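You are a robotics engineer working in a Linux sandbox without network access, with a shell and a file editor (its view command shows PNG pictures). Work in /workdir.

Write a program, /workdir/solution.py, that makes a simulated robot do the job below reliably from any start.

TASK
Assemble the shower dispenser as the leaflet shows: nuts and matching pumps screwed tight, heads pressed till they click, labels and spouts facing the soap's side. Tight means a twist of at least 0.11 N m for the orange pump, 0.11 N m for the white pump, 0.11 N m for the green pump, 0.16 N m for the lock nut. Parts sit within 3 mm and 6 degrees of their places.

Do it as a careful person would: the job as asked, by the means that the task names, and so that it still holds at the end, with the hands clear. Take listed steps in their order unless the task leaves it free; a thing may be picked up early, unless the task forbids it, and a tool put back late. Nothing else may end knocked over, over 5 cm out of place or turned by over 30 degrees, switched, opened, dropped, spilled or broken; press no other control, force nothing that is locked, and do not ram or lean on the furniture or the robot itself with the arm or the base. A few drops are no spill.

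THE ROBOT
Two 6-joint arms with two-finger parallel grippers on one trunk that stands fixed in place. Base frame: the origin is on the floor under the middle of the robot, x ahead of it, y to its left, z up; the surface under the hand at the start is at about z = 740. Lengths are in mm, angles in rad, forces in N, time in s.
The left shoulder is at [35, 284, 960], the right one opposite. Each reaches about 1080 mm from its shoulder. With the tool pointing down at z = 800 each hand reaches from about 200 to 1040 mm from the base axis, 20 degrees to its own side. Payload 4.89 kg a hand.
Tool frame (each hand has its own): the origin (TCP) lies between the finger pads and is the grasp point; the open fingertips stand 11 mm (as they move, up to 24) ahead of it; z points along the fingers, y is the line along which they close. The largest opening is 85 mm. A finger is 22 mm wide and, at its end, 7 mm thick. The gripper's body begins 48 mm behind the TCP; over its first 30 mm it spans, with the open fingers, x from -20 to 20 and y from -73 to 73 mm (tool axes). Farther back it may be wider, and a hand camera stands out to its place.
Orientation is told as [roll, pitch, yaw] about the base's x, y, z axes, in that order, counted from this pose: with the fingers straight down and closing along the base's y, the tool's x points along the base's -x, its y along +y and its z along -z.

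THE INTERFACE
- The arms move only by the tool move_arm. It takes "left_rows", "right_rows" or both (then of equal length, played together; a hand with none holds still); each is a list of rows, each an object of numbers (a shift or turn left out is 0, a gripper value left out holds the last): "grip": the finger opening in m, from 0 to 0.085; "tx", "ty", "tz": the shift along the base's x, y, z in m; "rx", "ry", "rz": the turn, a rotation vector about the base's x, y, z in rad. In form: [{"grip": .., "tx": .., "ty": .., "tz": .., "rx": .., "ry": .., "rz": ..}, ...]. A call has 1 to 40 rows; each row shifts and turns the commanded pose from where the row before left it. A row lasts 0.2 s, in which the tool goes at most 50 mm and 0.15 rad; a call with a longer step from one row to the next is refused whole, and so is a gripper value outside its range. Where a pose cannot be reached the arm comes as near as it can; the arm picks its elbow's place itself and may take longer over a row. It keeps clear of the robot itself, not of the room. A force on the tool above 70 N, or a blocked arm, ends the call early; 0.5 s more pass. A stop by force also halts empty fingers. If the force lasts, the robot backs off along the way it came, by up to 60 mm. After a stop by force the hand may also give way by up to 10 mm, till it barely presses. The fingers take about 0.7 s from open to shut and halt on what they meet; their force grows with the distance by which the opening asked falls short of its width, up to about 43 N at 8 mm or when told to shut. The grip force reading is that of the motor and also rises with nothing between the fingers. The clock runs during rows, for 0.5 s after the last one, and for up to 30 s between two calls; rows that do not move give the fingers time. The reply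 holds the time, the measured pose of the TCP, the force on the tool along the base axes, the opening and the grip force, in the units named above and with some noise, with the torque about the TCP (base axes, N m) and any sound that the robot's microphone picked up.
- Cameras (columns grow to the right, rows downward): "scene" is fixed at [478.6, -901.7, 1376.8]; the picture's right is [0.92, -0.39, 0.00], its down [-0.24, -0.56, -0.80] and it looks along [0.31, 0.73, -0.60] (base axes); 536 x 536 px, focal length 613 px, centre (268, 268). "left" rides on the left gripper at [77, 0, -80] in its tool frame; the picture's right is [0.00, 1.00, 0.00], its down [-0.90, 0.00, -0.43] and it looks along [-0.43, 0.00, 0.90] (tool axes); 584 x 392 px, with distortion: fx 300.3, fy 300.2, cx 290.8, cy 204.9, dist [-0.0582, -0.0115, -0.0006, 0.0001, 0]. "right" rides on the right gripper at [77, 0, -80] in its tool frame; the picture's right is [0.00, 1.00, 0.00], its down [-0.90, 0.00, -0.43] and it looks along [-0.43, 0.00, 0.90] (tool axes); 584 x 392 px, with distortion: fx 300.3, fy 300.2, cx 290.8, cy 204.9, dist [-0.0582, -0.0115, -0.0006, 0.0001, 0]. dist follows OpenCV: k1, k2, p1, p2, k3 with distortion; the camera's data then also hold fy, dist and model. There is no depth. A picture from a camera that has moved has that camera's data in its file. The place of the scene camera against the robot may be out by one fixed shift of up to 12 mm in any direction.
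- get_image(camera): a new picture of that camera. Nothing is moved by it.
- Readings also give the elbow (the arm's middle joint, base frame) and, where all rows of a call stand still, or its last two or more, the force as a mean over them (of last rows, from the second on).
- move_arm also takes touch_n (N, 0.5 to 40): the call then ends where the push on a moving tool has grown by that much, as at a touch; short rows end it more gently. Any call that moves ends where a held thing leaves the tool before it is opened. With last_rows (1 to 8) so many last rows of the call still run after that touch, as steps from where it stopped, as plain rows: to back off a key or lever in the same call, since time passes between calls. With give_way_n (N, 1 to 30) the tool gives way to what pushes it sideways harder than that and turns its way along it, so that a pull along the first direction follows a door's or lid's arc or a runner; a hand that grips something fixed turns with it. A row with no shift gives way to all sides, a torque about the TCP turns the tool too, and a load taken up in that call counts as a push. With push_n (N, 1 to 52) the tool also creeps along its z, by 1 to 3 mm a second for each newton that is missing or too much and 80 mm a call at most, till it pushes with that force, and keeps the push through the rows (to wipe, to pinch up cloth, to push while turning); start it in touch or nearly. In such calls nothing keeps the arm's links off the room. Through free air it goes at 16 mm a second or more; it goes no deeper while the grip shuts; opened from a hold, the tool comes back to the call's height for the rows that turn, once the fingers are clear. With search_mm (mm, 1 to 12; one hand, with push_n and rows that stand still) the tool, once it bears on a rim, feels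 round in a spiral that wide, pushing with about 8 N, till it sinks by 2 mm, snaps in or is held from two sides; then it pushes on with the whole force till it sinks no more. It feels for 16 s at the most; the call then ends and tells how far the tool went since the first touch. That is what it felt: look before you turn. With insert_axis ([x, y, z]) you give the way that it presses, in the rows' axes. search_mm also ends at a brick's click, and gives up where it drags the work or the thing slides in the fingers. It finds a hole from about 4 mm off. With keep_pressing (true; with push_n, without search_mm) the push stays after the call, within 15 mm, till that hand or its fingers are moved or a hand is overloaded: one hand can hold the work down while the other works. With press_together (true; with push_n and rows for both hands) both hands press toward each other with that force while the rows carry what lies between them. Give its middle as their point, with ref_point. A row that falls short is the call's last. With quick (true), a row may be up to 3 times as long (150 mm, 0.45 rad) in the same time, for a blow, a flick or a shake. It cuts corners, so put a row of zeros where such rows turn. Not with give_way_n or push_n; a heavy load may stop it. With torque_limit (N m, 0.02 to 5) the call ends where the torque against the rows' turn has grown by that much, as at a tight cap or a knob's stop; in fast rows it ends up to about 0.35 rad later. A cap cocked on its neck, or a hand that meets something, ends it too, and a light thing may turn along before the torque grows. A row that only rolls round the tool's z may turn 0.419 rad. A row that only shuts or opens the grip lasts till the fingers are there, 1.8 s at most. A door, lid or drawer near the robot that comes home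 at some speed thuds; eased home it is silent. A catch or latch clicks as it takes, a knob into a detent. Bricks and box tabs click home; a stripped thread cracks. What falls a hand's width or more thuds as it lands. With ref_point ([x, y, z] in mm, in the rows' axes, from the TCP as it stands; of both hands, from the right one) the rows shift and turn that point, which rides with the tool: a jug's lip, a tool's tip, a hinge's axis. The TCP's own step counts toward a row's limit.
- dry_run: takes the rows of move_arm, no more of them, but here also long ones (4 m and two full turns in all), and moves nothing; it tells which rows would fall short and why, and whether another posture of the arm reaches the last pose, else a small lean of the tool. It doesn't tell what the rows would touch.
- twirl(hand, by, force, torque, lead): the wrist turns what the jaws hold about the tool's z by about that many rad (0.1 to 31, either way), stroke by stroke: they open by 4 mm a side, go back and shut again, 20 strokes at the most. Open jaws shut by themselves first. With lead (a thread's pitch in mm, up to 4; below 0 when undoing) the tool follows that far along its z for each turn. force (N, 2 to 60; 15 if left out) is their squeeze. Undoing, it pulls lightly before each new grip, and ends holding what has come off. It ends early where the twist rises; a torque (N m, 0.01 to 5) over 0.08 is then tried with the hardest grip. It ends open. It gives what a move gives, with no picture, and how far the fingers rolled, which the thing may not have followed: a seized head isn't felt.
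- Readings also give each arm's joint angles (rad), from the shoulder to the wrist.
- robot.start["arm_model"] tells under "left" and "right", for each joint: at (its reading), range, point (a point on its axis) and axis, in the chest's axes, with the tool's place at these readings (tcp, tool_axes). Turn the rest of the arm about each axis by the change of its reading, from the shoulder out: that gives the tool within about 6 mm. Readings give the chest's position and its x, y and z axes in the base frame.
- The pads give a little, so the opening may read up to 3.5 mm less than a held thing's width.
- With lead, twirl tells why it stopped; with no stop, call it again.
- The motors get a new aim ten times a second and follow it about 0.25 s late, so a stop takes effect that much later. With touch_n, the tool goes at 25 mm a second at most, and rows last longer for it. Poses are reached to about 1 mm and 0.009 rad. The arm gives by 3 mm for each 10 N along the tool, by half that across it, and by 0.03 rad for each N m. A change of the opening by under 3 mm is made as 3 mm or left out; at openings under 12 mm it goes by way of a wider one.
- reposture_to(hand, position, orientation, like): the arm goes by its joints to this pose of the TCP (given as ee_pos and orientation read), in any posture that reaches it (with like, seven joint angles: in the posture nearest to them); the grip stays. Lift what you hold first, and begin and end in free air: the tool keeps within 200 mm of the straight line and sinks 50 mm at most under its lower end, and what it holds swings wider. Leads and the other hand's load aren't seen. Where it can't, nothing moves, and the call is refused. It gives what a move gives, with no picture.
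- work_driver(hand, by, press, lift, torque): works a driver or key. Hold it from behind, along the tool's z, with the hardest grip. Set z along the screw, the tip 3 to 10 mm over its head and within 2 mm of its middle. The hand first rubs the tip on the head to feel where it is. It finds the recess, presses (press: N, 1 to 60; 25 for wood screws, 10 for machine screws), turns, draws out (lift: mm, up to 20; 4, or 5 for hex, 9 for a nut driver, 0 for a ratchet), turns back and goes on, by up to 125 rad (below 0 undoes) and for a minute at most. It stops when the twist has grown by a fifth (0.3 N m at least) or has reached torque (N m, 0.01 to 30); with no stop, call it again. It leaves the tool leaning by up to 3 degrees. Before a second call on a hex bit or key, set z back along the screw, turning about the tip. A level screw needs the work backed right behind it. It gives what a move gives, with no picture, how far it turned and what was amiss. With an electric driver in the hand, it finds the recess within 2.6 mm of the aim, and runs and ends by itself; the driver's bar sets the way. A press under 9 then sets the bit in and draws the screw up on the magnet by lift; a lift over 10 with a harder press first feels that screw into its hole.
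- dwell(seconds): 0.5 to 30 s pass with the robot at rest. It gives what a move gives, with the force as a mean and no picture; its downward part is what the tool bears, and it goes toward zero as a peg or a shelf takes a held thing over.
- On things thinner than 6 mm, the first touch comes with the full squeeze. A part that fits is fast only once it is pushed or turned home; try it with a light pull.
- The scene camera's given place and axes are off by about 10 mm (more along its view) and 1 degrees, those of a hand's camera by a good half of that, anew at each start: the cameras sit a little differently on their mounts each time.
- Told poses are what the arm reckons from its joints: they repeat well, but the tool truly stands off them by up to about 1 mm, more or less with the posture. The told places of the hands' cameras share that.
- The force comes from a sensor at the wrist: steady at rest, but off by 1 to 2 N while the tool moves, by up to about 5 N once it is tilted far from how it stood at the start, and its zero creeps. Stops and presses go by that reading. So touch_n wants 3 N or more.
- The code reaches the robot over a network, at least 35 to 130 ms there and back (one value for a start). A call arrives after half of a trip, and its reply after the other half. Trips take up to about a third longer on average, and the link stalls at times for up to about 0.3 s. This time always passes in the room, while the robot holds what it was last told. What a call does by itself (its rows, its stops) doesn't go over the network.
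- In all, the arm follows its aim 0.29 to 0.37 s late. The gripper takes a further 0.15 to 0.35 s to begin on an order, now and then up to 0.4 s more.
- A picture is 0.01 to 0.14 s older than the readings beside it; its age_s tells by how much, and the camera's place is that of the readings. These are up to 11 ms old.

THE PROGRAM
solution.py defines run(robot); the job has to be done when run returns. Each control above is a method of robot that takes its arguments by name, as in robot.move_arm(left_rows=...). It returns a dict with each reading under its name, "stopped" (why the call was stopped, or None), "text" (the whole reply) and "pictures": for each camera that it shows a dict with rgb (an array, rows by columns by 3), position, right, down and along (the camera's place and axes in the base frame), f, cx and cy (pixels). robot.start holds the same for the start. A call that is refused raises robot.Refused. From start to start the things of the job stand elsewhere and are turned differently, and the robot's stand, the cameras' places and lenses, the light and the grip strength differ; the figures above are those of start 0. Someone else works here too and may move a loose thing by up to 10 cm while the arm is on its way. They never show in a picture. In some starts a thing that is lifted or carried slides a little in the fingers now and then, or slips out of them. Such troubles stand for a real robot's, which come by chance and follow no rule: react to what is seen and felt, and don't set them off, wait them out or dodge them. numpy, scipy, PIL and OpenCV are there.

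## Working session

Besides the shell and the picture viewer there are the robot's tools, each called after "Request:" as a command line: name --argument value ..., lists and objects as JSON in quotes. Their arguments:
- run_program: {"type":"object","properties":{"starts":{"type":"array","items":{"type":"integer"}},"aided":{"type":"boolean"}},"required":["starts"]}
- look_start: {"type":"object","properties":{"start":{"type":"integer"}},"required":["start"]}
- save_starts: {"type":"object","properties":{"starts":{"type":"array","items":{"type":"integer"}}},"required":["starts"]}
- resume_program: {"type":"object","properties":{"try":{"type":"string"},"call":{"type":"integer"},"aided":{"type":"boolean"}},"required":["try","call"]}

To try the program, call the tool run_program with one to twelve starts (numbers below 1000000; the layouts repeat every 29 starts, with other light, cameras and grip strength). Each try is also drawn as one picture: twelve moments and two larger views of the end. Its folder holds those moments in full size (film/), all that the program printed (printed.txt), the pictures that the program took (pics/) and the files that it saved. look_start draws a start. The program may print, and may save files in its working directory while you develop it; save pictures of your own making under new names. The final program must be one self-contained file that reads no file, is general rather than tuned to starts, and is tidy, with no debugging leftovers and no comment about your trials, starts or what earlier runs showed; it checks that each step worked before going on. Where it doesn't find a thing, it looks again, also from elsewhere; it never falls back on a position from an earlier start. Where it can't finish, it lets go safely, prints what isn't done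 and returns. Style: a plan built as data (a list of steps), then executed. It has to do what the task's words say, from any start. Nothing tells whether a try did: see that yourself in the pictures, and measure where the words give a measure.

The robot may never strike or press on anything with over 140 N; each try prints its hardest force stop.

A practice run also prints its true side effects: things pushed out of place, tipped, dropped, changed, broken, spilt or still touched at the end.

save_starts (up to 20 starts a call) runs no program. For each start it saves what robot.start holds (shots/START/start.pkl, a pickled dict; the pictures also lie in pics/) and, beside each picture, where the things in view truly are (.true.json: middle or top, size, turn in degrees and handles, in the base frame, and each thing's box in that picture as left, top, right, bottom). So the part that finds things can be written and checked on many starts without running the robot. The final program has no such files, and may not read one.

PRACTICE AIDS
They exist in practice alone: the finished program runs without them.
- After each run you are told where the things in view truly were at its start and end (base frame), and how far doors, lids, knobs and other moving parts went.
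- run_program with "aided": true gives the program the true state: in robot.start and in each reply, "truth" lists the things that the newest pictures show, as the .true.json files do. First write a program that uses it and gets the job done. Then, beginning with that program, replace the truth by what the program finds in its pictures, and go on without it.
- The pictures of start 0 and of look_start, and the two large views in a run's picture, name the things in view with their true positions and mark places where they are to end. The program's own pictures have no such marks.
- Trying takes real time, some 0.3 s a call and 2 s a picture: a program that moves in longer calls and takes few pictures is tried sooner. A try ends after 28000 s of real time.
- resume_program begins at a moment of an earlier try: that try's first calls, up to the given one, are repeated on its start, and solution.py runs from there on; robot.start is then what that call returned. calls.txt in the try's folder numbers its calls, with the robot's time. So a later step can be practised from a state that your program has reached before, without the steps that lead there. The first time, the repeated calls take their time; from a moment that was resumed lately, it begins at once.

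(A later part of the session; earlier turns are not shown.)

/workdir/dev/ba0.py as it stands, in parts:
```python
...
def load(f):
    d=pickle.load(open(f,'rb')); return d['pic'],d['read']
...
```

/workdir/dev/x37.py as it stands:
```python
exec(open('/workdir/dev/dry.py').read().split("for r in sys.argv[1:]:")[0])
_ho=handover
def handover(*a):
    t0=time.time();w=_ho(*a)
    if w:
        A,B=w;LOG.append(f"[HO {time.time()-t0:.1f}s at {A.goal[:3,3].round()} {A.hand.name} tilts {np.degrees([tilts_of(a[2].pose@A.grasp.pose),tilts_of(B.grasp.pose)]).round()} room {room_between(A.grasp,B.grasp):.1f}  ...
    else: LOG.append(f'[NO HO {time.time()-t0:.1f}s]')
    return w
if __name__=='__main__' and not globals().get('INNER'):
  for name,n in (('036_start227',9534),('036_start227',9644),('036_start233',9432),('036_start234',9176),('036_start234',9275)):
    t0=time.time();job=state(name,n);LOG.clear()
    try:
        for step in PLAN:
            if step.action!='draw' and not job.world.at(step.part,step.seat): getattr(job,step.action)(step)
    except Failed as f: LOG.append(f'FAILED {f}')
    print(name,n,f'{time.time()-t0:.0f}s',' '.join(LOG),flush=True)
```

Request:
run_program --starts '[275,276,277,278,279,280,281,282,283,284,285,286]' --aided false

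```text
start 275: the program ran to its end; ended at 2179 s after 756 calls; force stops 0; side effects: none; picture: runs/044_start275/film.png
truly, at the start (base frame, mm): shower rack middle [763.0, -165.0, 803.0], turned -90.0 degrees; shampoo bottle middle [896.0, -481.0, 803.0], turned -151.0 degrees; conditioner bottle middle [731.0, -634.0, 803.0], turned 74.0 degrees; body wash bottle middle [857.0, -389.0, 803.0], turned 79.0 degrees; lock bar middle [653.0, 75.0, 754.0], turned -90.0 degrees; teal soap dish middle [914.0, 86.0, 748.0], turned 15.0 degrees; pink soap middle [804.0, 67.0, 751.0], turned -105.0 degrees; orange pump middle [776.0, -454.0, 754.0], turned -115.0 degrees; pump head middle [927.0, -19.0, 750.0], turned 34.0 degrees; white pump middle [629.0, -567.0, 762.0], turned -68.0 degrees; pump head middle [904.0, -84.0, 750.0], turned 105.0 degrees; green pump middle [622.0, -197.0, 754.0], turned 112.0 degrees; pump head middle [751.0, 180.0, 750.0], turned 50.0 degrees; lock nut middle [779.0, -361.0, 747.0], turned -53.0 degrees; lock nut middle [848.0, -566.0, 747.0], turned -121.0 degrees; pump holder middle [680.0, -489.0, 777.0], turned -94.0 degrees
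truly, at the end (base frame, mm): shower rack middle [763.0, -164.0, 803.0], turned -90.0 degrees; shampoo bottle middle [795.0, -92.0, 809.0], turned -90.0 degrees; conditioner bottle middle [795.0, -165.0, 809.0], turned -90.0 degrees; body wash bottle middle [795.0, -237.0, 809.0], turned -91.0 degrees; lock bar middle [794.0, -164.0, 849.0], turned -90.0 degrees; teal soap dish middle [728.0, -164.0, 754.0], turned 90.0 degrees; pink soap middle [728.0, -164.0, 761.0], turned -90.0 degrees; orange pump middle [795.0, -92.0, 844.0], turned 135.0 degrees; pump head middle [786.0, -236.0, 894.0], turned -91.0 degrees; white pump middle [795.0, -165.0, 844.0], turned 44.0 degrees; pump head middle [786.0, -92.0, 894.0], turned -90.0 degrees; green pump middle [795.0, -237.0, 844.0], turned -166.0 degrees; pump head middle [786.0, -165.0, 894.0], turned -90.0 degrees; lock nut middle [795.0, -290.0, 858.0], turned -38.0 degrees; lock nut middle [794.0, -38.0, 858.0], turned -119.0 degrees; pump holder middle [689.0, -491.0, 777.0], turned -98.0 degrees
Mishap: the green bottle slipped out of the fingers
Mishap: the green bottle does not go in
Mishap: the bar slipped out of the fingers
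Mishap: the orange pump is not where it was

start 276: the program ran to its end; ended at 1693 s after 522 calls; force stops 0; side effects: none; picture: runs/044_start276/film.png
truly, at the start (base frame, mm): shower rack middle [763.0, -165.0, 803.0], turned -90.0 degrees; shampoo bottle middle [641.0, -232.0, 803.0], turned 15.0 degrees; conditioner bottle middle [930.0, -524.0, 803.0], turned 26.0 degrees; body wash bottle middle [829.0, -387.0, 803.0], turned 89.0 degrees; lock bar middle [664.0, 57.0, 754.0], turned -89.0 degrees; teal soap dish middle [791.0, 49.0, 748.0], turned -80.0 degrees; pink soap middle [919.0, -210.0, 751.0], turned -10.0 degrees; orange pump middle [890.0, -294.0, 754.0], turned 0.0 degrees; pump head middle [913.0, 9.0, 750.0], turned 142.0 degrees; white pump middle [889.0, -398.0, 754.0], turned 108.0 degrees; pump head middle [905.0, -100.0, 750.0], turned 104.0 degrees; green pump middle [721.0, -419.0, 754.0], turned -99.0 degrees; pump head middle [827.0, 174.0, 750.0], turned 75.0 degrees; lock nut middle [650.0, -160.0, 747.0], turned 53.0 degrees; lock nut middle [624.0, -114.0, 747.0], turned 95.0 degrees; bar rest middle [664.0, 57.0, 746.0], turned -89.0 degrees
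truly, at the end (base frame, mm): shower rack middle [763.0, -165.0, 803.0], turned -90.0 degrees; shampoo bottle middle [795.0, -92.0, 809.0], turned -91.0 degrees; conditioner bottle middle [795.0, -165.0, 809.0], turned -91.0 degrees; body wash bottle middle [795.0, -236.0, 809.0], turned -89.0 degrees; lock bar middle [796.0, -165.0, 849.0], turned -90.0 degrees; teal soap dish middle [728.0, -164.0, 754.0], turned 90.0 degrees; pink soap middle [729.0, -164.0, 761.0], turned -90.0 degrees; orange pump middle [795.0, -92.0, 844.0], turned -140.0 degrees; pump head middle [786.0, -236.0, 894.0], turned -90.0 degrees; white pump middle [795.0, -165.0, 844.0], turned -7.0 degrees; pump head middle [786.0, -92.0, 894.0], turned -89.0 degrees; green pump middle [795.0, -236.0, 844.0], turned 65.0 degrees; pump head middle [786.0, -165.0, 894.0], turned -91.0 degrees; lock nut middle [795.0, -291.0, 858.0], turned 5.0 degrees; lock nut middle [795.0, -39.0, 858.0], turned 100.0 degrees; pump holder middle [682.0, -493.0, 777.0], turned -76.0 degrees
Mishap: the fingers missed the orange pump

start 277: the program ran to its end; ended at 1555 s after 471 calls; force stops 0; side effects: none; picture: runs/044_start277/film.png
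truly, at the start (base frame, mm): shower rack middle [777.0, -68.0, 803.0], turned -87.0 degrees; shampoo bottle middle [930.0, 7.0, 803.0], turned -37.0 degrees; conditioner bottle middle [836.0, -498.0, 803.0], turned 172.0 degrees; body wash bottle middle [889.0, -336.0, 803.0], turned -148.0 degrees; lock bar middle [659.0, 173.0, 754.0], turned -93.0 degrees; teal soap dish middle [798.0, 202.0, 748.0], turned 88.0 degrees; pink soap middle [938.0, 118.0, 751.0], turned -95.0 degrees; orange pump middle [669.0, -465.0, 754.0], turned 32.0 degrees; pump head middle [949.0, 254.0, 750.0], turned 150.0 degrees; white pump middle [796.0, -430.0, 754.0], turned 147.0 degrees; pump head middle [887.0, 291.0, 750.0], turned -177.0 degrees; green pump middle [625.0, -278.0, 754.0], turned -23.0 degrees; pump head middle [766.0, 290.0, 750.0], turned -40.0 degrees; lock nut middle [676.0, -499.0, 747.0], turned 153.0 degrees; lock nut middle [948.0, -206.0, 747.0], turned 74.0 degrees; bar rest middle [659.0, 173.0, 746.0], turned -93.0 degrees
truly, at the end (base frame, mm): shower rack middle [777.0, -68.0, 803.0], turned -87.0 degrees; shampoo bottle middle [805.0, 5.0, 809.0], turned -87.0 degrees; conditioner bottle middle [809.0, -67.0, 809.0], turned -87.0 degrees; body wash bottle middle [813.0, -138.0, 809.0], turned -86.0 degrees; lock bar middle [809.0, -66.0, 849.0], turned -87.0 degrees; teal soap dish middle [742.0, -71.0, 754.0], turned 93.0 degrees; pink soap middle [741.0, -69.0, 761.0], turned -86.0 degrees; orange pump middle [805.0, 5.0, 844.0], turned 42.0 degrees; pump head middle [804.0, -139.0, 894.0], turned -86.0 degrees; white pump middle [809.0, -67.0, 844.0], turned 68.0 degrees; pump head middle [800.0, -67.0, 894.0], turned -87.0 degrees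; green pump middle [813.0, -138.0, 844.0], turned -130.0 degrees; pump head middle [796.0, 4.0, 894.0], turned -87.0 degrees; lock nut middle [802.0, 59.0, 858.0], turned 173.0 degrees; lock nut middle [816.0, -192.0, 858.0], turned 28.0 degrees

start 278: the program ran to its end; ended at 1572 s after 443 calls; force stops 0; side effects: none; picture: runs/044_start278/film.png
truly, at the start (base frame, mm): shower rack middle [785.0, 49.0, 803.0], turned 91.0 degrees; shampoo bottle middle [908.0, -94.0, 803.0], turned -163.0 degrees; conditioner bottle middle [790.0, -178.0, 803.0], turned -39.0 degrees; body wash bottle middle [909.0, -180.0, 803.0], turned -109.0 degrees; lock bar middle [660.0, 282.0, 754.0], turned -89.0 degrees; teal soap dish middle [825.0, 335.0, 748.0], turned 27.0 degrees; pink soap middle [920.0, 80.0, 751.0], turned 89.0 degrees; orange pump middle [630.0, -55.0, 754.0], turned 32.0 degrees; pump head middle [926.0, 198.0, 750.0], turned -170.0 degrees; white pump middle [819.0, -367.0, 754.0], turned 100.0 degrees; pump head middle [787.0, 240.0, 750.0], turned 56.0 degrees; green pump middle [883.0, -303.0, 754.0], turned 133.0 degrees; pump head middle [649.0, 79.0, 750.0], turned 70.0 degrees; lock nut middle [642.0, 2.0, 747.0], turned 16.0 degrees; lock nut middle [610.0, -173.0, 747.0], turned -139.0 degrees; pump holder middle [695.0, -245.0, 777.0], turned -90.0 degrees
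truly, at the end (base frame, mm): shower rack middle [750.0, 50.0, 803.0], turned 93.0 degrees; shampoo bottle middle [722.0, -24.0, 809.0], turned 93.0 degrees; conditioner bottle middle [719.0, 48.0, 809.0], turned 92.0 degrees; body wash bottle middle [715.0, 120.0, 809.0], turned 93.0 degrees; lock bar middle [718.0, 49.0, 849.0], turned -87.0 degrees; teal soap dish middle [784.0, 52.0, 754.0], turned -87.0 degrees; pink soap middle [785.0, 51.0, 761.0], turned -88.0 degrees; orange pump middle [722.0, -24.0, 844.0], turned 126.0 degrees; pump head middle [728.0, 48.0, 894.0], turned 93.0 degrees; white pump middle [719.0, 48.0, 844.0], turned -166.0 degrees; pump head middle [731.0, -24.0, 894.0], turned 92.0 degrees; green pump middle [715.0, 120.0, 844.0], turned 167.0 degrees; pump head middle [724.0, 120.0, 894.0], turned 94.0 degrees; lock nut middle [713.0, 174.0, 858.0], turned 27.0 degrees; lock nut middle [724.0, -78.0, 858.0], turned -138.0 degrees

start 279: the program ran to its end; ended at 1503 s after 432 calls; force stops 0; side effects: none; picture: runs/044_start279/film.png
truly, at the start (base frame, mm): shower rack middle [763.0, -65.0, 803.0], turned -90.0 degrees; shampoo bottle middle [783.0, -499.0, 803.0], turned -93.0 degrees; conditioner bottle middle [678.0, -526.0, 803.0], turned -13.0 degrees; body wash bottle middle [902.0, -410.0, 803.0], turned 112.0 degrees; lock bar middle [649.0, 163.0, 754.0], turned -92.0 degrees; teal soap dish middle [910.0, 195.0, 748.0], turned 169.0 degrees; pink soap middle [782.0, 221.0, 751.0], turned 127.0 degrees; orange pump middle [803.0, -327.0, 754.0], turned -114.0 degrees; white pump middle [819.0, -279.0, 752.0], turned 27.0 degrees; pump head middle [732.0, 128.0, 750.0], turned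 -84.0 degrees; green pump middle [643.0, -118.0, 754.0], turned -5.0 degrees; pump head middle [637.0, -40.0, 750.0], turned 80.0 degrees; lock nut middle [630.0, -336.0, 747.0], turned 82.0 degrees; lock nut middle [789.0, -386.0, 747.0], turned 58.0 degrees; pump holder middle [722.0, -350.0, 777.0], turned -100.0 degrees; bar rest middle [649.0, 163.0, 746.0], turned -92.0 degrees
truly, at the end (base frame, mm): shower rack middle [763.0, -65.0, 803.0], turned -90.0 degrees; shampoo bottle middle [796.0, 6.0, 809.0], turned -90.0 degrees; conditioner bottle middle [795.0, -65.0, 809.0], turned -90.0 degrees; body wash bottle middle [794.0, -138.0, 809.0], turned -90.0 degrees; lock bar middle [795.0, -65.0, 849.0], turned -90.0 degrees; teal soap dish middle [728.0, -64.0, 754.0], turned 90.0 degrees; pink soap middle [728.0, -66.0, 761.0], turned 90.0 degrees; orange pump middle [796.0, 6.0, 844.0], turned -163.0 degrees; pump head middle [785.0, -137.0, 894.0], turned -92.0 degrees; white pump middle [795.0, -65.0, 844.0], turned -103.0 degrees; pump head middle [787.0, 6.0, 894.0], turned -91.0 degrees; green pump middle [794.0, -138.0, 844.0], turned -90.0 degrees; pump head middle [786.0, -65.0, 894.0], turned -89.0 degrees; lock nut middle [795.0, 61.0, 858.0], turned 95.0 degrees; lock nut middle [795.0, -191.0, 858.0], turned 62.0 degrees

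start 280: the program ran to its end; ended at 1578 s after 479 calls; force stops 0; side effects: none; picture: runs/044_start280/film.png
truly, at the start (base frame, mm): shower rack middle [769.0, -145.0, 803.0], turned -91.0 degrees; shampoo bottle middle [913.0, -165.0, 803.0], turned 10.0 degrees; conditioner bottle middle [746.0, -638.0, 803.0], turned 85.0 degrees; body wash bottle middle [928.0, -275.0, 803.0], turned -61.0 degrees; lock bar middle [670.0, 57.0, 754.0], turned -90.0 degrees; teal soap dish middle [796.0, 146.0, 748.0], turned 1.0 degrees; pink soap middle [748.0, 59.0, 751.0], turned 82.0 degrees; orange pump middle [617.0, -522.0, 754.0], turned 71.0 degrees; pump head middle [632.0, -222.0, 750.0], turned 68.0 degrees; white pump middle [661.0, -280.0, 754.0], turned 51.0 degrees; pump head middle [615.0, -47.0, 750.0], turned -10.0 degrees; green pump middle [857.0, -412.0, 754.0], turned -64.0 degrees; pump head middle [877.0, 36.0, 750.0], turned 50.0 degrees; lock nut middle [842.0, -519.0, 747.0], turned -165.0 degrees; lock nut middle [779.0, -501.0, 747.0], turned 0.0 degrees; bar rest middle [670.0, 57.0, 746.0], turned -90.0 degrees
truly, at the end (base frame, mm): shower rack middle [769.0, -145.0, 803.0], turned -90.0 degrees; shampoo bottle middle [802.0, -73.0, 809.0], turned -91.0 degrees; conditioner bottle middle [801.0, -145.0, 809.0], turned -92.0 degrees; body wash bottle middle [801.0, -217.0, 809.0], turned -91.0 degrees; lock bar middle [800.0, -145.0, 849.0], turned -90.0 degrees; teal soap dish middle [734.0, -144.0, 754.0], turned 89.0 degrees; pink soap middle [734.0, -144.0, 761.0], turned 89.0 degrees; orange pump middle [802.0, -73.0, 844.0], turned 22.0 degrees; pump head middle [792.0, -145.0, 894.0],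 turned -91.0 degrees; white pump middle [801.0, -145.0, 844.0], turned 20.0 degrees; pump head middle [793.0, -73.0, 894.0], turned -92.0 degrees; green pump middle [801.0, -217.0, 844.0], turned -151.0 degrees; pump head middle [792.0, -217.0, 894.0], turned -92.0 degrees; lock nut middle [802.0, -19.0, 858.0], turned -154.0 degrees; lock nut middle [800.0, -271.0, 858.0], turned -50.0 degrees
Mishap: the white pump is not where it was

start 281: the program ran to its end; ended at 1577 s after 454 calls; force stops 0; side effects: none; picture: runs/044_start281/film.png
truly, at the start (base frame, mm): shower rack middle [772.0, -94.0, 803.0], turned -88.0 degrees; shampoo bottle middle [746.0, -545.0, 803.0], turned 95.0 degrees; conditioner bottle middle [929.0, -177.0, 803.0], turned -137.0 degrees; body wash bottle middle [913.0, -305.0, 803.0], turned -104.0 degrees; lock bar middle [647.0, 123.0, 754.0], turned -88.0 degrees; teal soap dish middle [913.0, 66.0, 748.0], turned -14.0 degrees; pink soap middle [900.0, 211.0, 751.0], turned 13.0 degrees; orange pump middle [629.0, -411.0, 754.0], turned 72.0 degrees; pump head middle [732.0, 148.0, 750.0], turned 175.0 degrees; white pump middle [733.0, -329.0, 754.0], turned 178.0 degrees; pump head middle [925.0, 144.0, 750.0], turned 139.0 degrees; green pump middle [642.0, -178.0, 754.0], turned -56.0 degrees; pump head middle [931.0, -53.0, 750.0], turned -145.0 degrees; lock nut middle [839.0, -390.0, 747.0], turned 164.0 degrees; lock nut middle [777.0, -388.0, 747.0], turned -148.0 degrees; bar rest middle [647.0, 123.0, 746.0], turned -88.0 degrees
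truly, at the end (base frame, mm): shower rack middle [772.0, -94.0, 803.0], turned -89.0 degrees; shampoo bottle middle [802.0, -22.0, 809.0], turned -89.0 degrees; conditioner bottle middle [804.0, -93.0, 809.0], turned -88.0 degrees; body wash bottle middle [806.0, -165.0, 809.0], turned -89.0 degrees; lock bar middle [805.0, -93.0, 849.0], turned -89.0 degrees; teal soap dish middle [737.0, -96.0, 754.0], turned 91.0 degrees; pink soap middle [737.0, -96.0, 761.0], turned 91.0 degrees; orange pump middle [802.0, -22.0, 844.0], turned -112.0 degrees; pump head middle [793.0, -23.0, 894.0], turned -89.0 degrees; white pump middle [804.0, -93.0, 844.0], turned -150.0 degrees; pump head middle [795.0, -94.0, 894.0], turned -87.0 degrees; green pump middle [806.0, -165.0, 844.0], turned 32.0 degrees; pump head middle [797.0, -165.0, 894.0], turned -89.0 degrees; lock nut middle [801.0, 33.0, 858.0], turned 174.0 degrees; lock nut middle [806.0, -219.0, 858.0], turned -143.0 degrees

start 282: the program ran to its end; ended at 1548 s after 462 calls; force stops 0; side effects: none; picture: runs/044_start282/film.png
truly, at the start (base frame, mm): shower rack middle [763.0, 35.0, 803.0], turned -90.0 degrees; shampoo bottle middle [641.0, -421.0, 803.0], turned -77.0 degrees; conditioner bottle middle [871.0, -374.0, 803.0], turned 80.0 degrees; body wash bottle middle [893.0, -243.0, 803.0], turned -99.0 degrees; lock bar middle [650.0, 270.0, 754.0], turned -86.0 degrees; teal soap dish middle [827.0, 358.0, 748.0], turned 26.0 degrees; pink soap middle [913.0, 72.0, 751.0], turned -155.0 degrees; orange pump middle [906.0, -89.0, 754.0], turned -135.0 degrees; pump head middle [948.0, -7.0, 750.0], turned 101.0 degrees; white pump middle [647.0, -290.0, 762.0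], turned 120.0 degrees; pump head middle [879.0, 203.0, 750.0], turned 164.0 degrees; green pump middle [636.0, -172.0, 754.0], turned 53.0 degrees; pump head middle [802.0, 235.0, 750.0], turned 14.0 degrees; lock nut middle [618.0, -118.0, 747.0], turned 129.0 degrees; lock nut middle [778.0, -207.0, 747.0], turned -128.0 degrees; pump holder middle [695.0, -229.0, 777.0], turned -92.0 degrees
truly, at the end (base frame, mm): shower rack middle [763.0, 35.0, 803.0], turned -90.0 degrees; shampoo bottle middle [795.0, 106.0, 809.0], turned -90.0 degrees; conditioner bottle middle [794.0, 34.0, 809.0], turned -89.0 degrees; body wash bottle middle [795.0, -37.0, 809.0], turned -90.0 degrees; lock bar middle [795.0, 34.0, 849.0], turned -90.0 degrees; teal soap dish middle [729.0, 35.0, 754.0], turned 90.0 degrees; pink soap middle [728.0, 35.0, 761.0], turned -90.0 degrees; orange pump middle [795.0, 106.0, 844.0], turned 15.0 degrees; pump head middle [786.0, -37.0, 894.0], turned -89.0 degrees; white pump middle [794.0, 34.0, 844.0], turned 167.0 degrees; pump head middle [786.0, 106.0, 894.0], turned -90.0 degrees; green pump middle [795.0, -37.0, 844.0], turned -165.0 degrees; pump head middle [785.0, 34.0, 894.0], turned -90.0 degrees; lock nut middle [795.0, 161.0, 858.0], turned 128.0 degrees; lock nut middle [795.0, -91.0, 858.0], turned -114.0 degrees

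start 283: the program ran to its end; ended at 869 s after 414 calls; force stops 0; side effects: none; picture: runs/044_start283/film.png
truly, at the start (base frame, mm): shower rack middle [763.0, 35.0, 803.0], turned -90.0 degrees; shampoo bottle middle [875.0, -165.0, 803.0], turned -41.0 degrees; conditioner bottle middle [815.0, -273.0, 803.0], turned 167.0 degrees; body wash bottle middle [912.0, 84.0, 803.0], turned 168.0 degrees; lock bar middle [646.0, 213.0, 754.0], turned -86.0 degrees; teal soap dish middle [833.0, 348.0, 748.0], turned -93.0 degrees; pink soap middle [829.0, 259.0, 751.0], turned -8.0 degrees; orange pump middle [615.0, -233.0, 754.0], turned 147.0 degrees; pump head middle [909.0, 345.0, 750.0], turned 175.0 degrees; white pump middle [703.0, -380.0, 754.0], turned -6.0 degrees; pump head middle [670.0, 388.0, 750.0], turned -109.0 degrees; green pump middle [771.0, -409.0, 754.0], turned -11.0 degrees; pump head middle [740.0, 245.0, 750.0], turned 116.0 degrees; lock nut middle [888.0, 170.0, 747.0], turned -139.0 degrees; lock nut middle [913.0, -29.0, 747.0], turned -177.0 degrees; bar rest middle [646.0, 213.0, 746.0], turned -86.0 degrees
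truly, at the end (base frame, mm): shower rack middle [763.0, 35.0, 803.0], turned -90.0 degrees; shampoo bottle middle [875.0, 16.0, 764.0], turned 94.0 degrees; conditioner bottle middle [815.0, -273.0, 803.0], turned 167.0 degrees; body wash bottle middle [912.0, 84.0, 803.0], turned 168.0 degrees; lock bar middle [646.0, 213.0, 754.0], turned -86.0 degrees; teal soap dish middle [833.0, 348.0, 748.0], turned -93.0 degrees; pink soap middle [829.0, 259.0, 751.0], turned -8.0 degrees; orange pump middle [615.0, -233.0, 754.0], turned 147.0 degrees; pump head middle [909.0, 345.0, 750.0], turned 175.0 degrees; white pump middle [703.0, -380.0, 754.0], turned -6.0 degrees; pump head middle [670.0, 388.0, 750.0], turned -109.0 degrees; green pump middle [771.0, -409.0, 754.0], turned -11.0 degrees; pump head middle [740.0, 245.0, 750.0], turned 116.0 degrees; lock nut middle [888.0, 170.0, 747.0], turned -139.0 degrees; lock nut middle [918.0, -22.0, 747.0], turned 175.0 degrees
Mishap: the orange bottle slipped out of the fingers
Mishap: there is no room for the hand
Mishap: there is no room for the hand
Mishap: there is no room for the hand
Mishap: there is no room for the hand
Mishap: there is no room for the hand
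Mishap: there is no room for the hand
Mishap: there is no room for the hand
Giving up (too many mishaps). Not done: lay the orange bottle at x = -72 mm of the rack; lay the white bottle at x = 0 mm of the rack; lay the green bottle at x = 72 mm of the rack; lay the bar at x = 0 mm of the rack; draw the white bottle at x = 0 mm of the rack; screw the nut at x = -126 mm of the rack; screw the nut at x = 126 mm of the rack; screw the orange pump at x = -72 mm of the rack; screw the white pump at x = 0 mm of the rack; screw the green pump at x = 72 mm of the rack; press the head at x = -72 mm of the rack; press the head at x = 0 mm of the rack; press the head at x = 72 mm of the rack; lay the dish at x = 0 mm of the rack; lay the soap at x = 0 mm of the rack

start 284: the program ran to its end; ended at 1985 s after 621 calls; force stops 0; side effects: none; picture: runs/044_start284/film.png
truly, at the start (base frame, mm): shower rack middle [763.0, -115.0, 803.0], turned -90.0 degrees; shampoo bottle middle [767.0, -596.0, 803.0], turned -102.0 degrees; conditioner bottle middle [793.0, -425.0, 803.0], turned -140.0 degrees; body wash bottle middle [938.0, -323.0, 803.0], turned 7.0 degrees; lock bar middle [665.0, 118.0, 754.0], turned -89.0 degrees; teal soap dish middle [895.0, 163.0, 748.0], turned 83.0 degrees; pink soap middle [747.0, 254.0, 751.0], turned -2.0 degrees; orange pump middle [882.0, -249.0, 754.0], turned -9.0 degrees; pump head middle [813.0, 166.0, 750.0], turned 96.0 degrees; white pump middle [821.0, -332.0, 755.0], turned -6.0 degrees; pump head middle [826.0, 111.0, 750.0], turned -89.0 degrees; green pump middle [912.0, -444.0, 754.0], turned -146.0 degrees; pump head middle [851.0, 255.0, 750.0], turned 116.0 degrees; lock nut middle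 [870.0, -71.0, 747.0], turned -24.0 degrees; lock nut middle [651.0, -179.0, 747.0], turned 28.0 degrees; pump holder middle [681.0, -405.0, 777.0], turned -77.0 degrees
truly, at the end (base frame, mm): shower rack middle [763.0, -115.0, 803.0], turned -90.0 degrees; shampoo bottle middle [795.0, -43.0, 809.0], turned -90.0 degrees; conditioner bottle middle [796.0, -114.0, 809.0], turned -91.0 degrees; body wash bottle middle [796.0, -187.0, 809.0], turned -89.0 degrees; lock bar middle [796.0, -115.0, 849.0], turned -90.0 degrees; teal soap dish middle [728.0, -116.0, 754.0], turned 90.0 degrees; pink soap middle [730.0, -114.0, 761.0], turned -90.0 degrees; orange pump middle [795.0, -43.0, 844.0], turned -121.0 degrees; pump head middle [787.0, -187.0, 894.0], turned -90.0 degrees; white pump middle [796.0, -114.0, 844.0], turned -68.0 degrees; pump head middle [786.0, -43.0, 894.0], turned -90.0 degrees; green pump middle [796.0, -187.0, 844.0], turned -129.0 degrees; pump head middle [787.0, -114.0, 894.0], turned -90.0 degrees; lock nut middle [795.0, -241.0, 858.0], turned -132.0 degrees; lock nut middle [795.0, 11.0, 858.0], turned 44.0 degrees
Mishap: the white pump is not where it was
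Mishap: the head is not where it was

start 285: the program ran to its end; ended at 1985 s after 654 calls; force stops 0; side effects: none; picture: runs/044_start285/film.png
truly, at the start (base frame, mm): shower rack middle [763.0, 35.0, 803.0], turned -90.0 degrees; shampoo bottle middle [803.0, -162.0, 803.0], turned 152.0 degrees; conditioner bottle middle [858.0, -343.0, 803.0], turned -160.0 degrees; body wash bottle middle [793.0, -423.0, 803.0], turned -156.0 degrees; lock bar middle [664.0, 257.0, 754.0], turned -90.0 degrees; teal soap dish middle [900.0, 368.0, 748.0], turned -179.0 degrees; pink soap middle [854.0, 273.0, 751.0], turned -156.0 degrees; orange pump middle [932.0, -153.0, 754.0], turned -66.0 degrees; pump head middle [774.0, 340.0, 750.0], turned 81.0 degrees; white pump middle [920.0, -225.0, 754.0], turned -17.0 degrees; pump head middle [657.0, -67.0, 750.0], turned 177.0 degrees; green pump middle [609.0, -230.0, 754.0], turned -98.0 degrees; pump head middle [936.0, 87.0, 750.0], turned 118.0 degrees; lock nut middle [735.0, -198.0, 747.0], turned -148.0 degrees; lock nut middle [897.0, -3.0, 747.0], turned 133.0 degrees; pump holder middle [662.0, -253.0, 777.0], turned -91.0 degrees
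truly, at the end (base frame, mm): shower rack middle [763.0, 35.0, 803.0], turned -91.0 degrees; shampoo bottle middle [797.0, 106.0, 809.0], turned -91.0 degrees; conditioner bottle middle [795.0, 34.0, 809.0], turned -90.0 degrees; body wash bottle middle [795.0, -37.0, 809.0], turned -90.0 degrees; lock bar middle [795.0, 34.0, 849.0], turned -91.0 degrees; teal soap dish middle [728.0, 36.0, 754.0], turned 89.0 degrees; pink soap middle [729.0, 35.0, 761.0], turned -90.0 degrees; orange pump middle [797.0, 106.0, 844.0], turned 29.0 degrees; pump head middle [786.0, 35.0, 894.0], turned -91.0 degrees; white pump middle [795.0, 34.0, 844.0], turned -38.0 degrees; pump head middle [788.0, 106.0, 894.0], turned -90.0 degrees; green pump middle [795.0, -37.0, 844.0], turned -75.0 degrees; pump head middle [786.0, -37.0, 894.0], turned -90.0 degrees; lock nut middle [796.0, 161.0, 858.0], turned -146.0 degrees; lock nut middle [794.0, -91.0, 858.0], turned -149.0 degrees
Mishap: the white pump is not where it was
Mishap: the green pump is not where it was
Mishap: the soap does not sit right

start 286: the program ran to its end; ended at 2868 s after 1005 calls; force stops 0; side effects: none; picture: runs/044_start286/film.png
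truly, at the start (base frame, mm): shower rack middle [776.0, -96.0, 803.0], turned -86.0 degrees; shampoo bottle middle [697.0, -553.0, 803.0], turned 14.0 degrees; conditioner bottle middle [846.0, -304.0, 803.0], turned 25.0 degrees; body wash bottle middle [881.0, -426.0, 803.0], turned -93.0 degrees; lock bar middle [655.0, 132.0, 754.0], turned -89.0 degrees; teal soap dish middle [895.0, 225.0, 748.0], turned -62.0 degrees; pink soap middle [937.0, -156.0, 751.0], turned -95.0 degrees; orange pump middle [876.0, -516.0, 754.0], turned -47.0 degrees; pump head middle [811.0, 174.0, 750.0], turned -159.0 degrees; white pump middle [763.0, -380.0, 754.0], turned 166.0 degrees; pump head middle [797.0, 252.0, 750.0], turned -133.0 degrees; green pump middle [931.0, -356.0, 754.0], turned 109.0 degrees; pump head middle [934.0, 117.0, 750.0], turned -44.0 degrees; lock nut middle [952.0, 35.0, 747.0], turned 82.0 degrees; lock nut middle [653.0, -151.0, 747.0], turned -10.0 degrees; bar rest middle [655.0, 132.0, 746.0], turned -89.0 degrees
truly, at the end (base frame, mm): shower rack middle [776.0, -95.0, 803.0], turned -86.0 degrees; shampoo bottle middle [803.0, -22.0, 809.0], turned -87.0 degrees; conditioner bottle middle [807.0, -93.0, 809.0], turned -87.0 degrees; body wash bottle middle [813.0, -165.0, 809.0], turned -85.0 degrees; lock bar middle [808.0, -92.0, 849.0], turned 94.0 degrees; teal soap dish middle [741.0, -98.0, 754.0], turned -86.0 degrees; pink soap middle [742.0, -99.0, 761.0], turned 95.0 degrees; orange pump middle [803.0, -22.0, 844.0], turned 66.0 degrees; pump head middle [794.0, -23.0, 894.0], turned -84.0 degrees; white pump middle [807.0, -93.0, 844.0], turned 29.0 degrees; pump head middle [804.0, -165.0, 894.0], turned -86.0 degrees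; green pump middle [813.0, -165.0, 844.0], turned 167.0 degrees; pump head middle [798.0, -94.0, 894.0], turned -86.0 degrees; lock nut middle [817.0, -219.0, 858.0], turned 29.0 degrees; lock nut middle [798.0, 33.0, 858.0], turned -1.0 degrees
Mishap: the green bottle slipped out of the fingers
Mishap: the bar slipped out of the fingers
Mishap: there is no room for the hand
Mishap: the bar is not where it was
Mishap: the bar is not where it was
Mishap: the green pump slipped out of the fingers
Mishap: the head slipped out of the fingers
Mishap: the head lay awkwardly
```

```bash
cd /workdir; head -3 runs/044_start277/calls.txt | cut -c1-300; grep -m2 twirl runs/044_start277/calls.txt | cut -c1-400;  grep -m2 -i snap runs/044_start277/calls.txt | cut -c1-400; for r in runs/044_*; do echo $r snaps $(grep -c -i snap $r/calls.txt) torque $(grep twirl $r/calls.txt | grep -c -i "stop") thuds $(grep -c -i thud $r/calls.txt) cracks $(grep -c -i crack $r/calls.txt); done; ls runs/044_start283 runs/044_start283/film; md5sum solution.py
```

```text
1 5.1 s move_arm
2 8.8 s move_arm
3 8.8 s get_image
143 376.8 s twirl
144 439.0 s twirl
runs/044_start275 snaps 0 torque 0 thuds 0 cracks 0
runs/044_start276 snaps 0 torque 0 thuds 0 cracks 0
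runs/044_start277 snaps 0 torque 0 thuds 0 cracks 0
runs/044_start278 snaps 0 torque 0 thuds 0 cracks 0
runs/044_start279 snaps 0 torque 0 thuds 0 cracks 0
runs/044_start280 snaps 0 torque 0 thuds 0 cracks 0
runs/044_start281 snaps 0 torque 0 thuds 0 cracks 0
runs/044_start282 snaps 0 torque 0 thuds 0 cracks 0
runs/044_start283 snaps 0 torque 0 thuds 0 cracks 0
runs/044_start284 snaps 0 torque 0 thuds 0 cracks 0
runs/044_start285 snaps 0 torque 0 thuds 0 cracks 0
runs/044_start286 snaps 0 torque 0 thuds 0 cracks 0
runs/044_start283:
calls.txt
film
film.png
pics
printed.txt
solution.py

runs/044_start283/film:
00_0s.png
01_28s.png
02_68s.png
03_94s.png
04_161s.png
05_204s.png
06_279s.png
07_352s.png
08_437s.png
09_551s.png
10_719s.png
11_869s.png
122962d51c78ec4ac04791e8741b9d94  solution.py
```

View /workdir/runs/044_start283/film.png

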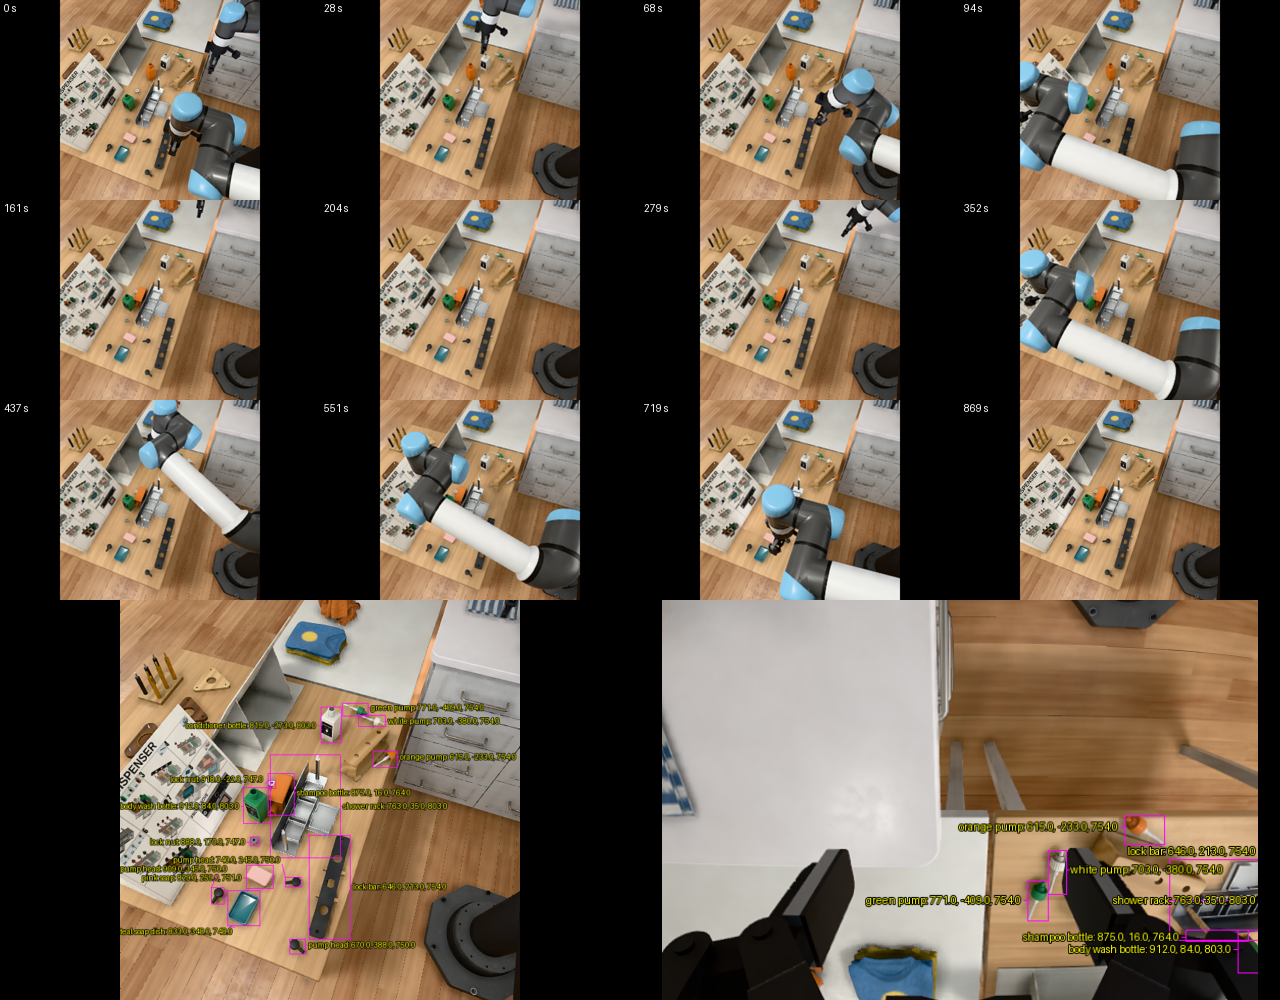

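```bash
cd /workdir; cat runs/044_start277/printed.txt | head; ls runs/044_start283/pics | sed -n '55,62p'; ls runs/044_start283/pics | wc -l; sed -n 48,66p runs/044_start283/calls.txt; for r in runs/0[34]*_start*; do s=${r##*start}; [ $((s%29)) = 22 ] && echo $r $(ls $r | grep '^s0' | head -2); done; cat dev/x41.py; cat dev/dry.py
```

```text
067_left.json
067_left.png
069_left.json
069_left.png
074_left.json
074_left.png
083_right.json
083_right.png
396
48 91.0 s get_image
49 94.1 s move_arm
50 94.1 s get_image
51 133.2 s move_arm
52 134.7 s move_arm
53 134.7 s get_image
54 137.6 s move_arm
55 137.7 s get_image
56 139.2 s move_arm
57 141.3 s move_arm
58 142.8 s move_arm
59 142.8 s get_image
60 144.3 s move_arm
61 146.9 s move_arm
62 148.0 s move_arm
63 150.1 s move_arm
64 157.4 s move_arm
65 161.2 s move_arm
66 161.3 s get_image
runs/030_start312 s0050.pkl s0069.pkl
runs/032_start341 s0050.pkl s0069.pkl
runs/034_start225 s0050.pkl s0069.pkl
runs/042_start254 s0050.pkl s0069.pkl
runs/044_start283
INNER=1
exec(open('/workdir/dev/x40.py').read())
RUNS=[os.path.basename(r) for r in sorted(glob.glob('/workdir/runs/039_*')+glob.glob('/workdir/runs/036_*')) if len(glob.glob(r+'/s0*.pkl'))>=15]
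SIDE=turn(y=np.pi/2)
RESTS={'bottle':{'up':shift(),'lie':SIDE,'lie2':SIDE@turn(z=np.pi/2)},'bar':{'flat':shift()},'nut':{'up':shift(),'over':turn(y=np.pi),'side':SIDE},
 'pump':{'lie':SIDE},'head':{'up':shift(),'over':turn(y=np.pi),'side':SIDE,'side2':turn(y=-np.pi/2)},'dish':{'up':shift()},'soap':{'flat':shift(),'side':turn(x=np.pi/2)}}
def case(seed):
    global job
    rng=np.random.default_rng(seed);name=RUNS[rng.integers(len(RUNS))]
    k=rng.choice([i for i,s in enumerate(PLAN) if s.action!='draw']);step=PLAN[k]
    ns=sorted(int(f[-8:-4]) for f in glob.glob(R(name)+'/s0*.pkl'))
    n=next(n for n in ns if pickle.load(open(f'{R(name)}/s{n:04d}.pkl','rb'))['done']>=k+1)
    job=state(name,n);W=job.world
    if W.at(step.part,step.seat): return None
    same=[t for t in W.loose() if t.kind.name==step.part];t=same[0]
    for o in same[1:]: W.things.remove(o)
    rs=RESTS[step.part.split()[-1]];rn=list(rs)[rng.integers(len(rs))];sh=t.kind.shape;rack=W.rack.pose[:3,3]
    a,b=t.middle[:2],(W.rack.pose@step.seat)[:2,3]
    for _ in range(2000):
        c=a+(b-a)*rng.random()+rng.normal(size=2)*70
        p=turn(z=rng.random()*6.283)@rs[rn]@shift(*-sh.middle);p=shift(*c,TABLE-carry(p,sh.points)[:,2].min())@p
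        sp=carry_spheres(p,sh.spheres);g=W.gaps(sp,t)[0]
        if g>0.5 and sp[0,:,0].min()>rack[0]-235 and sp[0,:,1].min()>W.side+5: break
    t.pose=t.kind.righted(p)
    return name,step,rn,g,t
if __name__=='__main__':
  for seed in eval(sys.argv[1]):
    c=case(seed)
    if not c: continue
    name,step,rn,g,t=c;t0=time.time();LOG.clear();m=t.middle.round();ok=finish(job,lambda s:s is step)
    print(seed,name[-3:],step.part,rn,m[:2],f'gap {g:.0f} {time.time()-t0:.0f}s',' '.join(LOG)[:330],flush=True)
exec(open('/workdir/dev/offline.py').read())
LOG=[]
def note(*w):
    if os.environ.get('V'): print(*w)
    if w[0]=='take': LOG.append(f"{w[1].replace('orange','o').replace('white','w').replace('green','g').replace(' bottle','B').replace(' pump','P')}:{w[2][0]}")
    if w[0]=='pull' and w[1]: LOG.append(f'PULL{w[1]}')
def setpose(h,P):
    h.link.readings[h.name+'_ee_pos']=P[:3,3].copy();h.link.readings[h.name+'_orientation']=Rotation.from_matrix(P[:3,:3]@DOWN[:3,:3].T).as_euler('xyz')
def rows(self,rows,**o):
    for r in rows:
        assert np.linalg.norm([r.get(k,0) for k in('tx','ty','tz')])<0.05 and np.linalg.norm([r.get(k,0) for k in('rx','ry','rz')])<0.15,r
        if 'grip' in r: self.link.readings[self.name+'_gripper_width']=r['grip']*1000+(10 if len(rows)==1 and sys._getframe(2).f_code.co_name=='shut_on' else 0)
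    if not self.arm.joints(self.aim)[1][0]: LOG.append('UNREACH')
    setpose(self,self.aim);return {'stopped':None,'heard':'snap'}
Hand.rows=rows
Hand.look=lambda s:None
Load.seen=lambda s,v,g:(g,1.0)
Lookout.measure=lambda *a:None
fit_edges=lambda s,p,*a:(p,1.0)
label_evidence=lambda *a:np.ones(4)
def twirl(self,*a):
    P=[self.aim@turn(z=t) for t in np.arange(0,6.28,0.2)];th=[t for t in job.world.placed() if t.seat is not None or t is job.world.rack]
    g=job.world.gaps(self.spheres(P,self.opening+8)[0],*th).min()
    if g<10: LOG.append(f'TWIRL{g:.0f}')
    return "torque"
Hand.twirl=twirl
_la=Lookout.look_at
def la(s,*a):
    r=_la(s,*a)
    if not r: LOG.append('NOVIEW')
    return r
Lookout.look_at=la
for r in sys.argv[1:]:
    t0=time.time();run_=R(r);n=int(run_.split('start')[-1])%29;job=Job(Rb(n));job.world=saved_world(run_);job.world.side=job.world.rack.pose[1,3]-533;LOG.clear()
    try:
        job.make_room();LOG.append('|')
        for step in PLAN: getattr(job,step.action)(step)
        for h in job.hands: job.park(h)
    except Failed as f:
        LOG.append(f'FAILED {f}')
        if os.environ.get('V'): raise
    print(n,f'{time.time()-t0:.0f}s',' '.join(LOG),flush=True)
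```

```bash
cd /workdir; cat dev/x40.py; python - <<'E'
import cv2,glob,numpy as np
fs=sorted(glob.glob('/workdir/runs/044_start283/pics/*.png'))
pick=[f for f in fs if any(k in f for k in ('059_','066_','069_'))]
import json
for f in fs[24:50]:
    j=json.load(open(f[:-4]+'.json'));print(f.split('/')[-1],np.round(j['position']),end='; ')
E
```

```text
exec(open('/workdir/dev/x37.py').read().replace("__name__=='__main__'","False"))
def settle(job,t):
    pass
_pin=pinches
def pinches(*a):
    t0=time.time();g=_pin(*a);LOG.append(f'[PINCH {len(g)} {time.time()-t0:.1f}s]');return g
_take=Handler.take
def take(self,thing,way):
    if thing.kind not in KINDS.values(): LOG.append(f"(w{way.grasp.width} c{way.grasp.cost:.1f} tilts {np.degrees([tilts_of(thing.pose@way.grasp.pose),tilts_of(way.goal@way.grasp.pose)]).round()} goalz {way.goal[:3,2]})")
    _take(self,thing,way)
Handler.take=take
def finish(job,only=None):
    for step in PLAN:
        if step.action!='draw' and not job.world.at(step.part,step.seat) and (only is None or only(step)):
            for k in range(4):
                try: getattr(job,step.action)(step);break
                except Failed as f:
                    LOG.append(f'<{f}>')
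                    lost=[t for t in job.world.things if t.pose is None]
                    if not lost or k==3: LOG.append('FAILED');return False
                    for t in lost:
                        p=levelled(t.last,t.kind.shape.middle);p=levelled(p,t.kind.shape.middle);t.pose=t.kind.righted(shift(z=TABLE-carry(p,t.kind.shape.points)[:,2].min())@p)
    return True
def world_at(name,n):
    run=R(name);sn=max(s for s in (int(f[-8:-4]) for f in glob.glob(run+'/s*.pkl')) if s<=n)
    J=state(name,sn);W=J.world;known=list(lv(run,max(s for s in (int(f[-8:-4]) for f in glob.glob(run+'/v*.pkl')) if s<=n)).d['things'])
    for t in sorted(W.things,key=lambda t:min([distance(p,t.pose) for k,p in known if k==t.kind.name],default=999)):
        m=[i for i,(k,p) in enumerate(known) if k==t.kind.name]
        t.pose=known.pop(min(m,key=lambda i:distance(known[i][1],t.pose)))[1]
    return J
if __name__=='__main__' and not globals().get('INNER'):
  for name,n,part in (('039_start245',270,'bar'),('039_start248',480,'head')):
    t0=time.time();job=world_at(name,n);LOG.clear();finish(job,lambda s:s.part==part)
    print(name,n,f'{time.time()-t0:.0f}s',' '.join(LOG),flush=True)
058_left.png [ 859.   44. 1120.]; 060_left.png [ 925.  191. 1120.]; 063_left.png [ 959.  368. 1120.]; 067_left.png [ 841. -143. 1025.]; 069_left.png [ 867. -159. 1000.]; 074_left.png [ 890. -180.  945.]; 083_right.png [ 626. -526. 1120.]; 085_right.png [ 735. -509. 1107.]; 087_right.png [ 653. -267. 1120.]; 090_right.png [ 524. -333. 1049.]; 092_right.png [ 691. -319. 1160.]; 094_right.png [ 626. -126. 1121.]; 097_right.png [ 726. -154. 1108.]; 099_right.png [ 683. -374. 1120.]; 101_right.png [ 811. -377. 1090.]; 104_right.png [ 928. -146. 1120.]; 106_right.png [ 971. -316. 1120.]; 108_right.png [ 970. -506.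 1120.]; 112_left.png [ 626.  383. 1120.]; 114_left.png [ 735.  360. 1108.]; 117_left.png [ 684.  137. 1121.]; 119_left.png [ 524.  178. 1049.]; 121_left.png [ 692.  191. 1159.]; 123_left.png [ 626.  -16. 1120.]; 126_left.png [ 712.    7. 1107.]; 128_left.png [ 653.  244. 1120.]; 
```

```bash
cd /workdir; python - <<'E'
import cv2,glob,numpy as np,json
fs=sorted(glob.glob('/workdir/runs/044_start283/pics/*.png'))[29:54]
def sc(f):
    j=json.load(open(f[:-4]+'.json'));d=np.array([875,16,764])-j['position'];return -d@j['along']/np.linalg.norm(d)**2
fs=sorted(fs,key=sc)[:4];out=[]
for f in fs:
    j=json.load(open(f[:-4]+'.json'));d=np.array([875,16,764])-j['position'];u=292+300*(d@j['right'])/(d@j['along']);v=200+300*(d@j['down'])/(d@j['along'])
    out.append(cv2.resize(cv2.getRectSubPix(cv2.imread(f),(220,220),(u,v)),None,fx=2,fy=2,interpolation=cv2.INTER_CUBIC))
print(fs);cv2.imwrite('pics/m.png',np.hstack(out))
E
```

```text
['/workdir/runs/044_start283/pics/132_left.png', '/workdir/runs/044_start283/pics/126_left.png', '/workdir/runs/044_start283/pics/097_right.png', '/workdir/runs/044_start283/pics/104_right.png']
```

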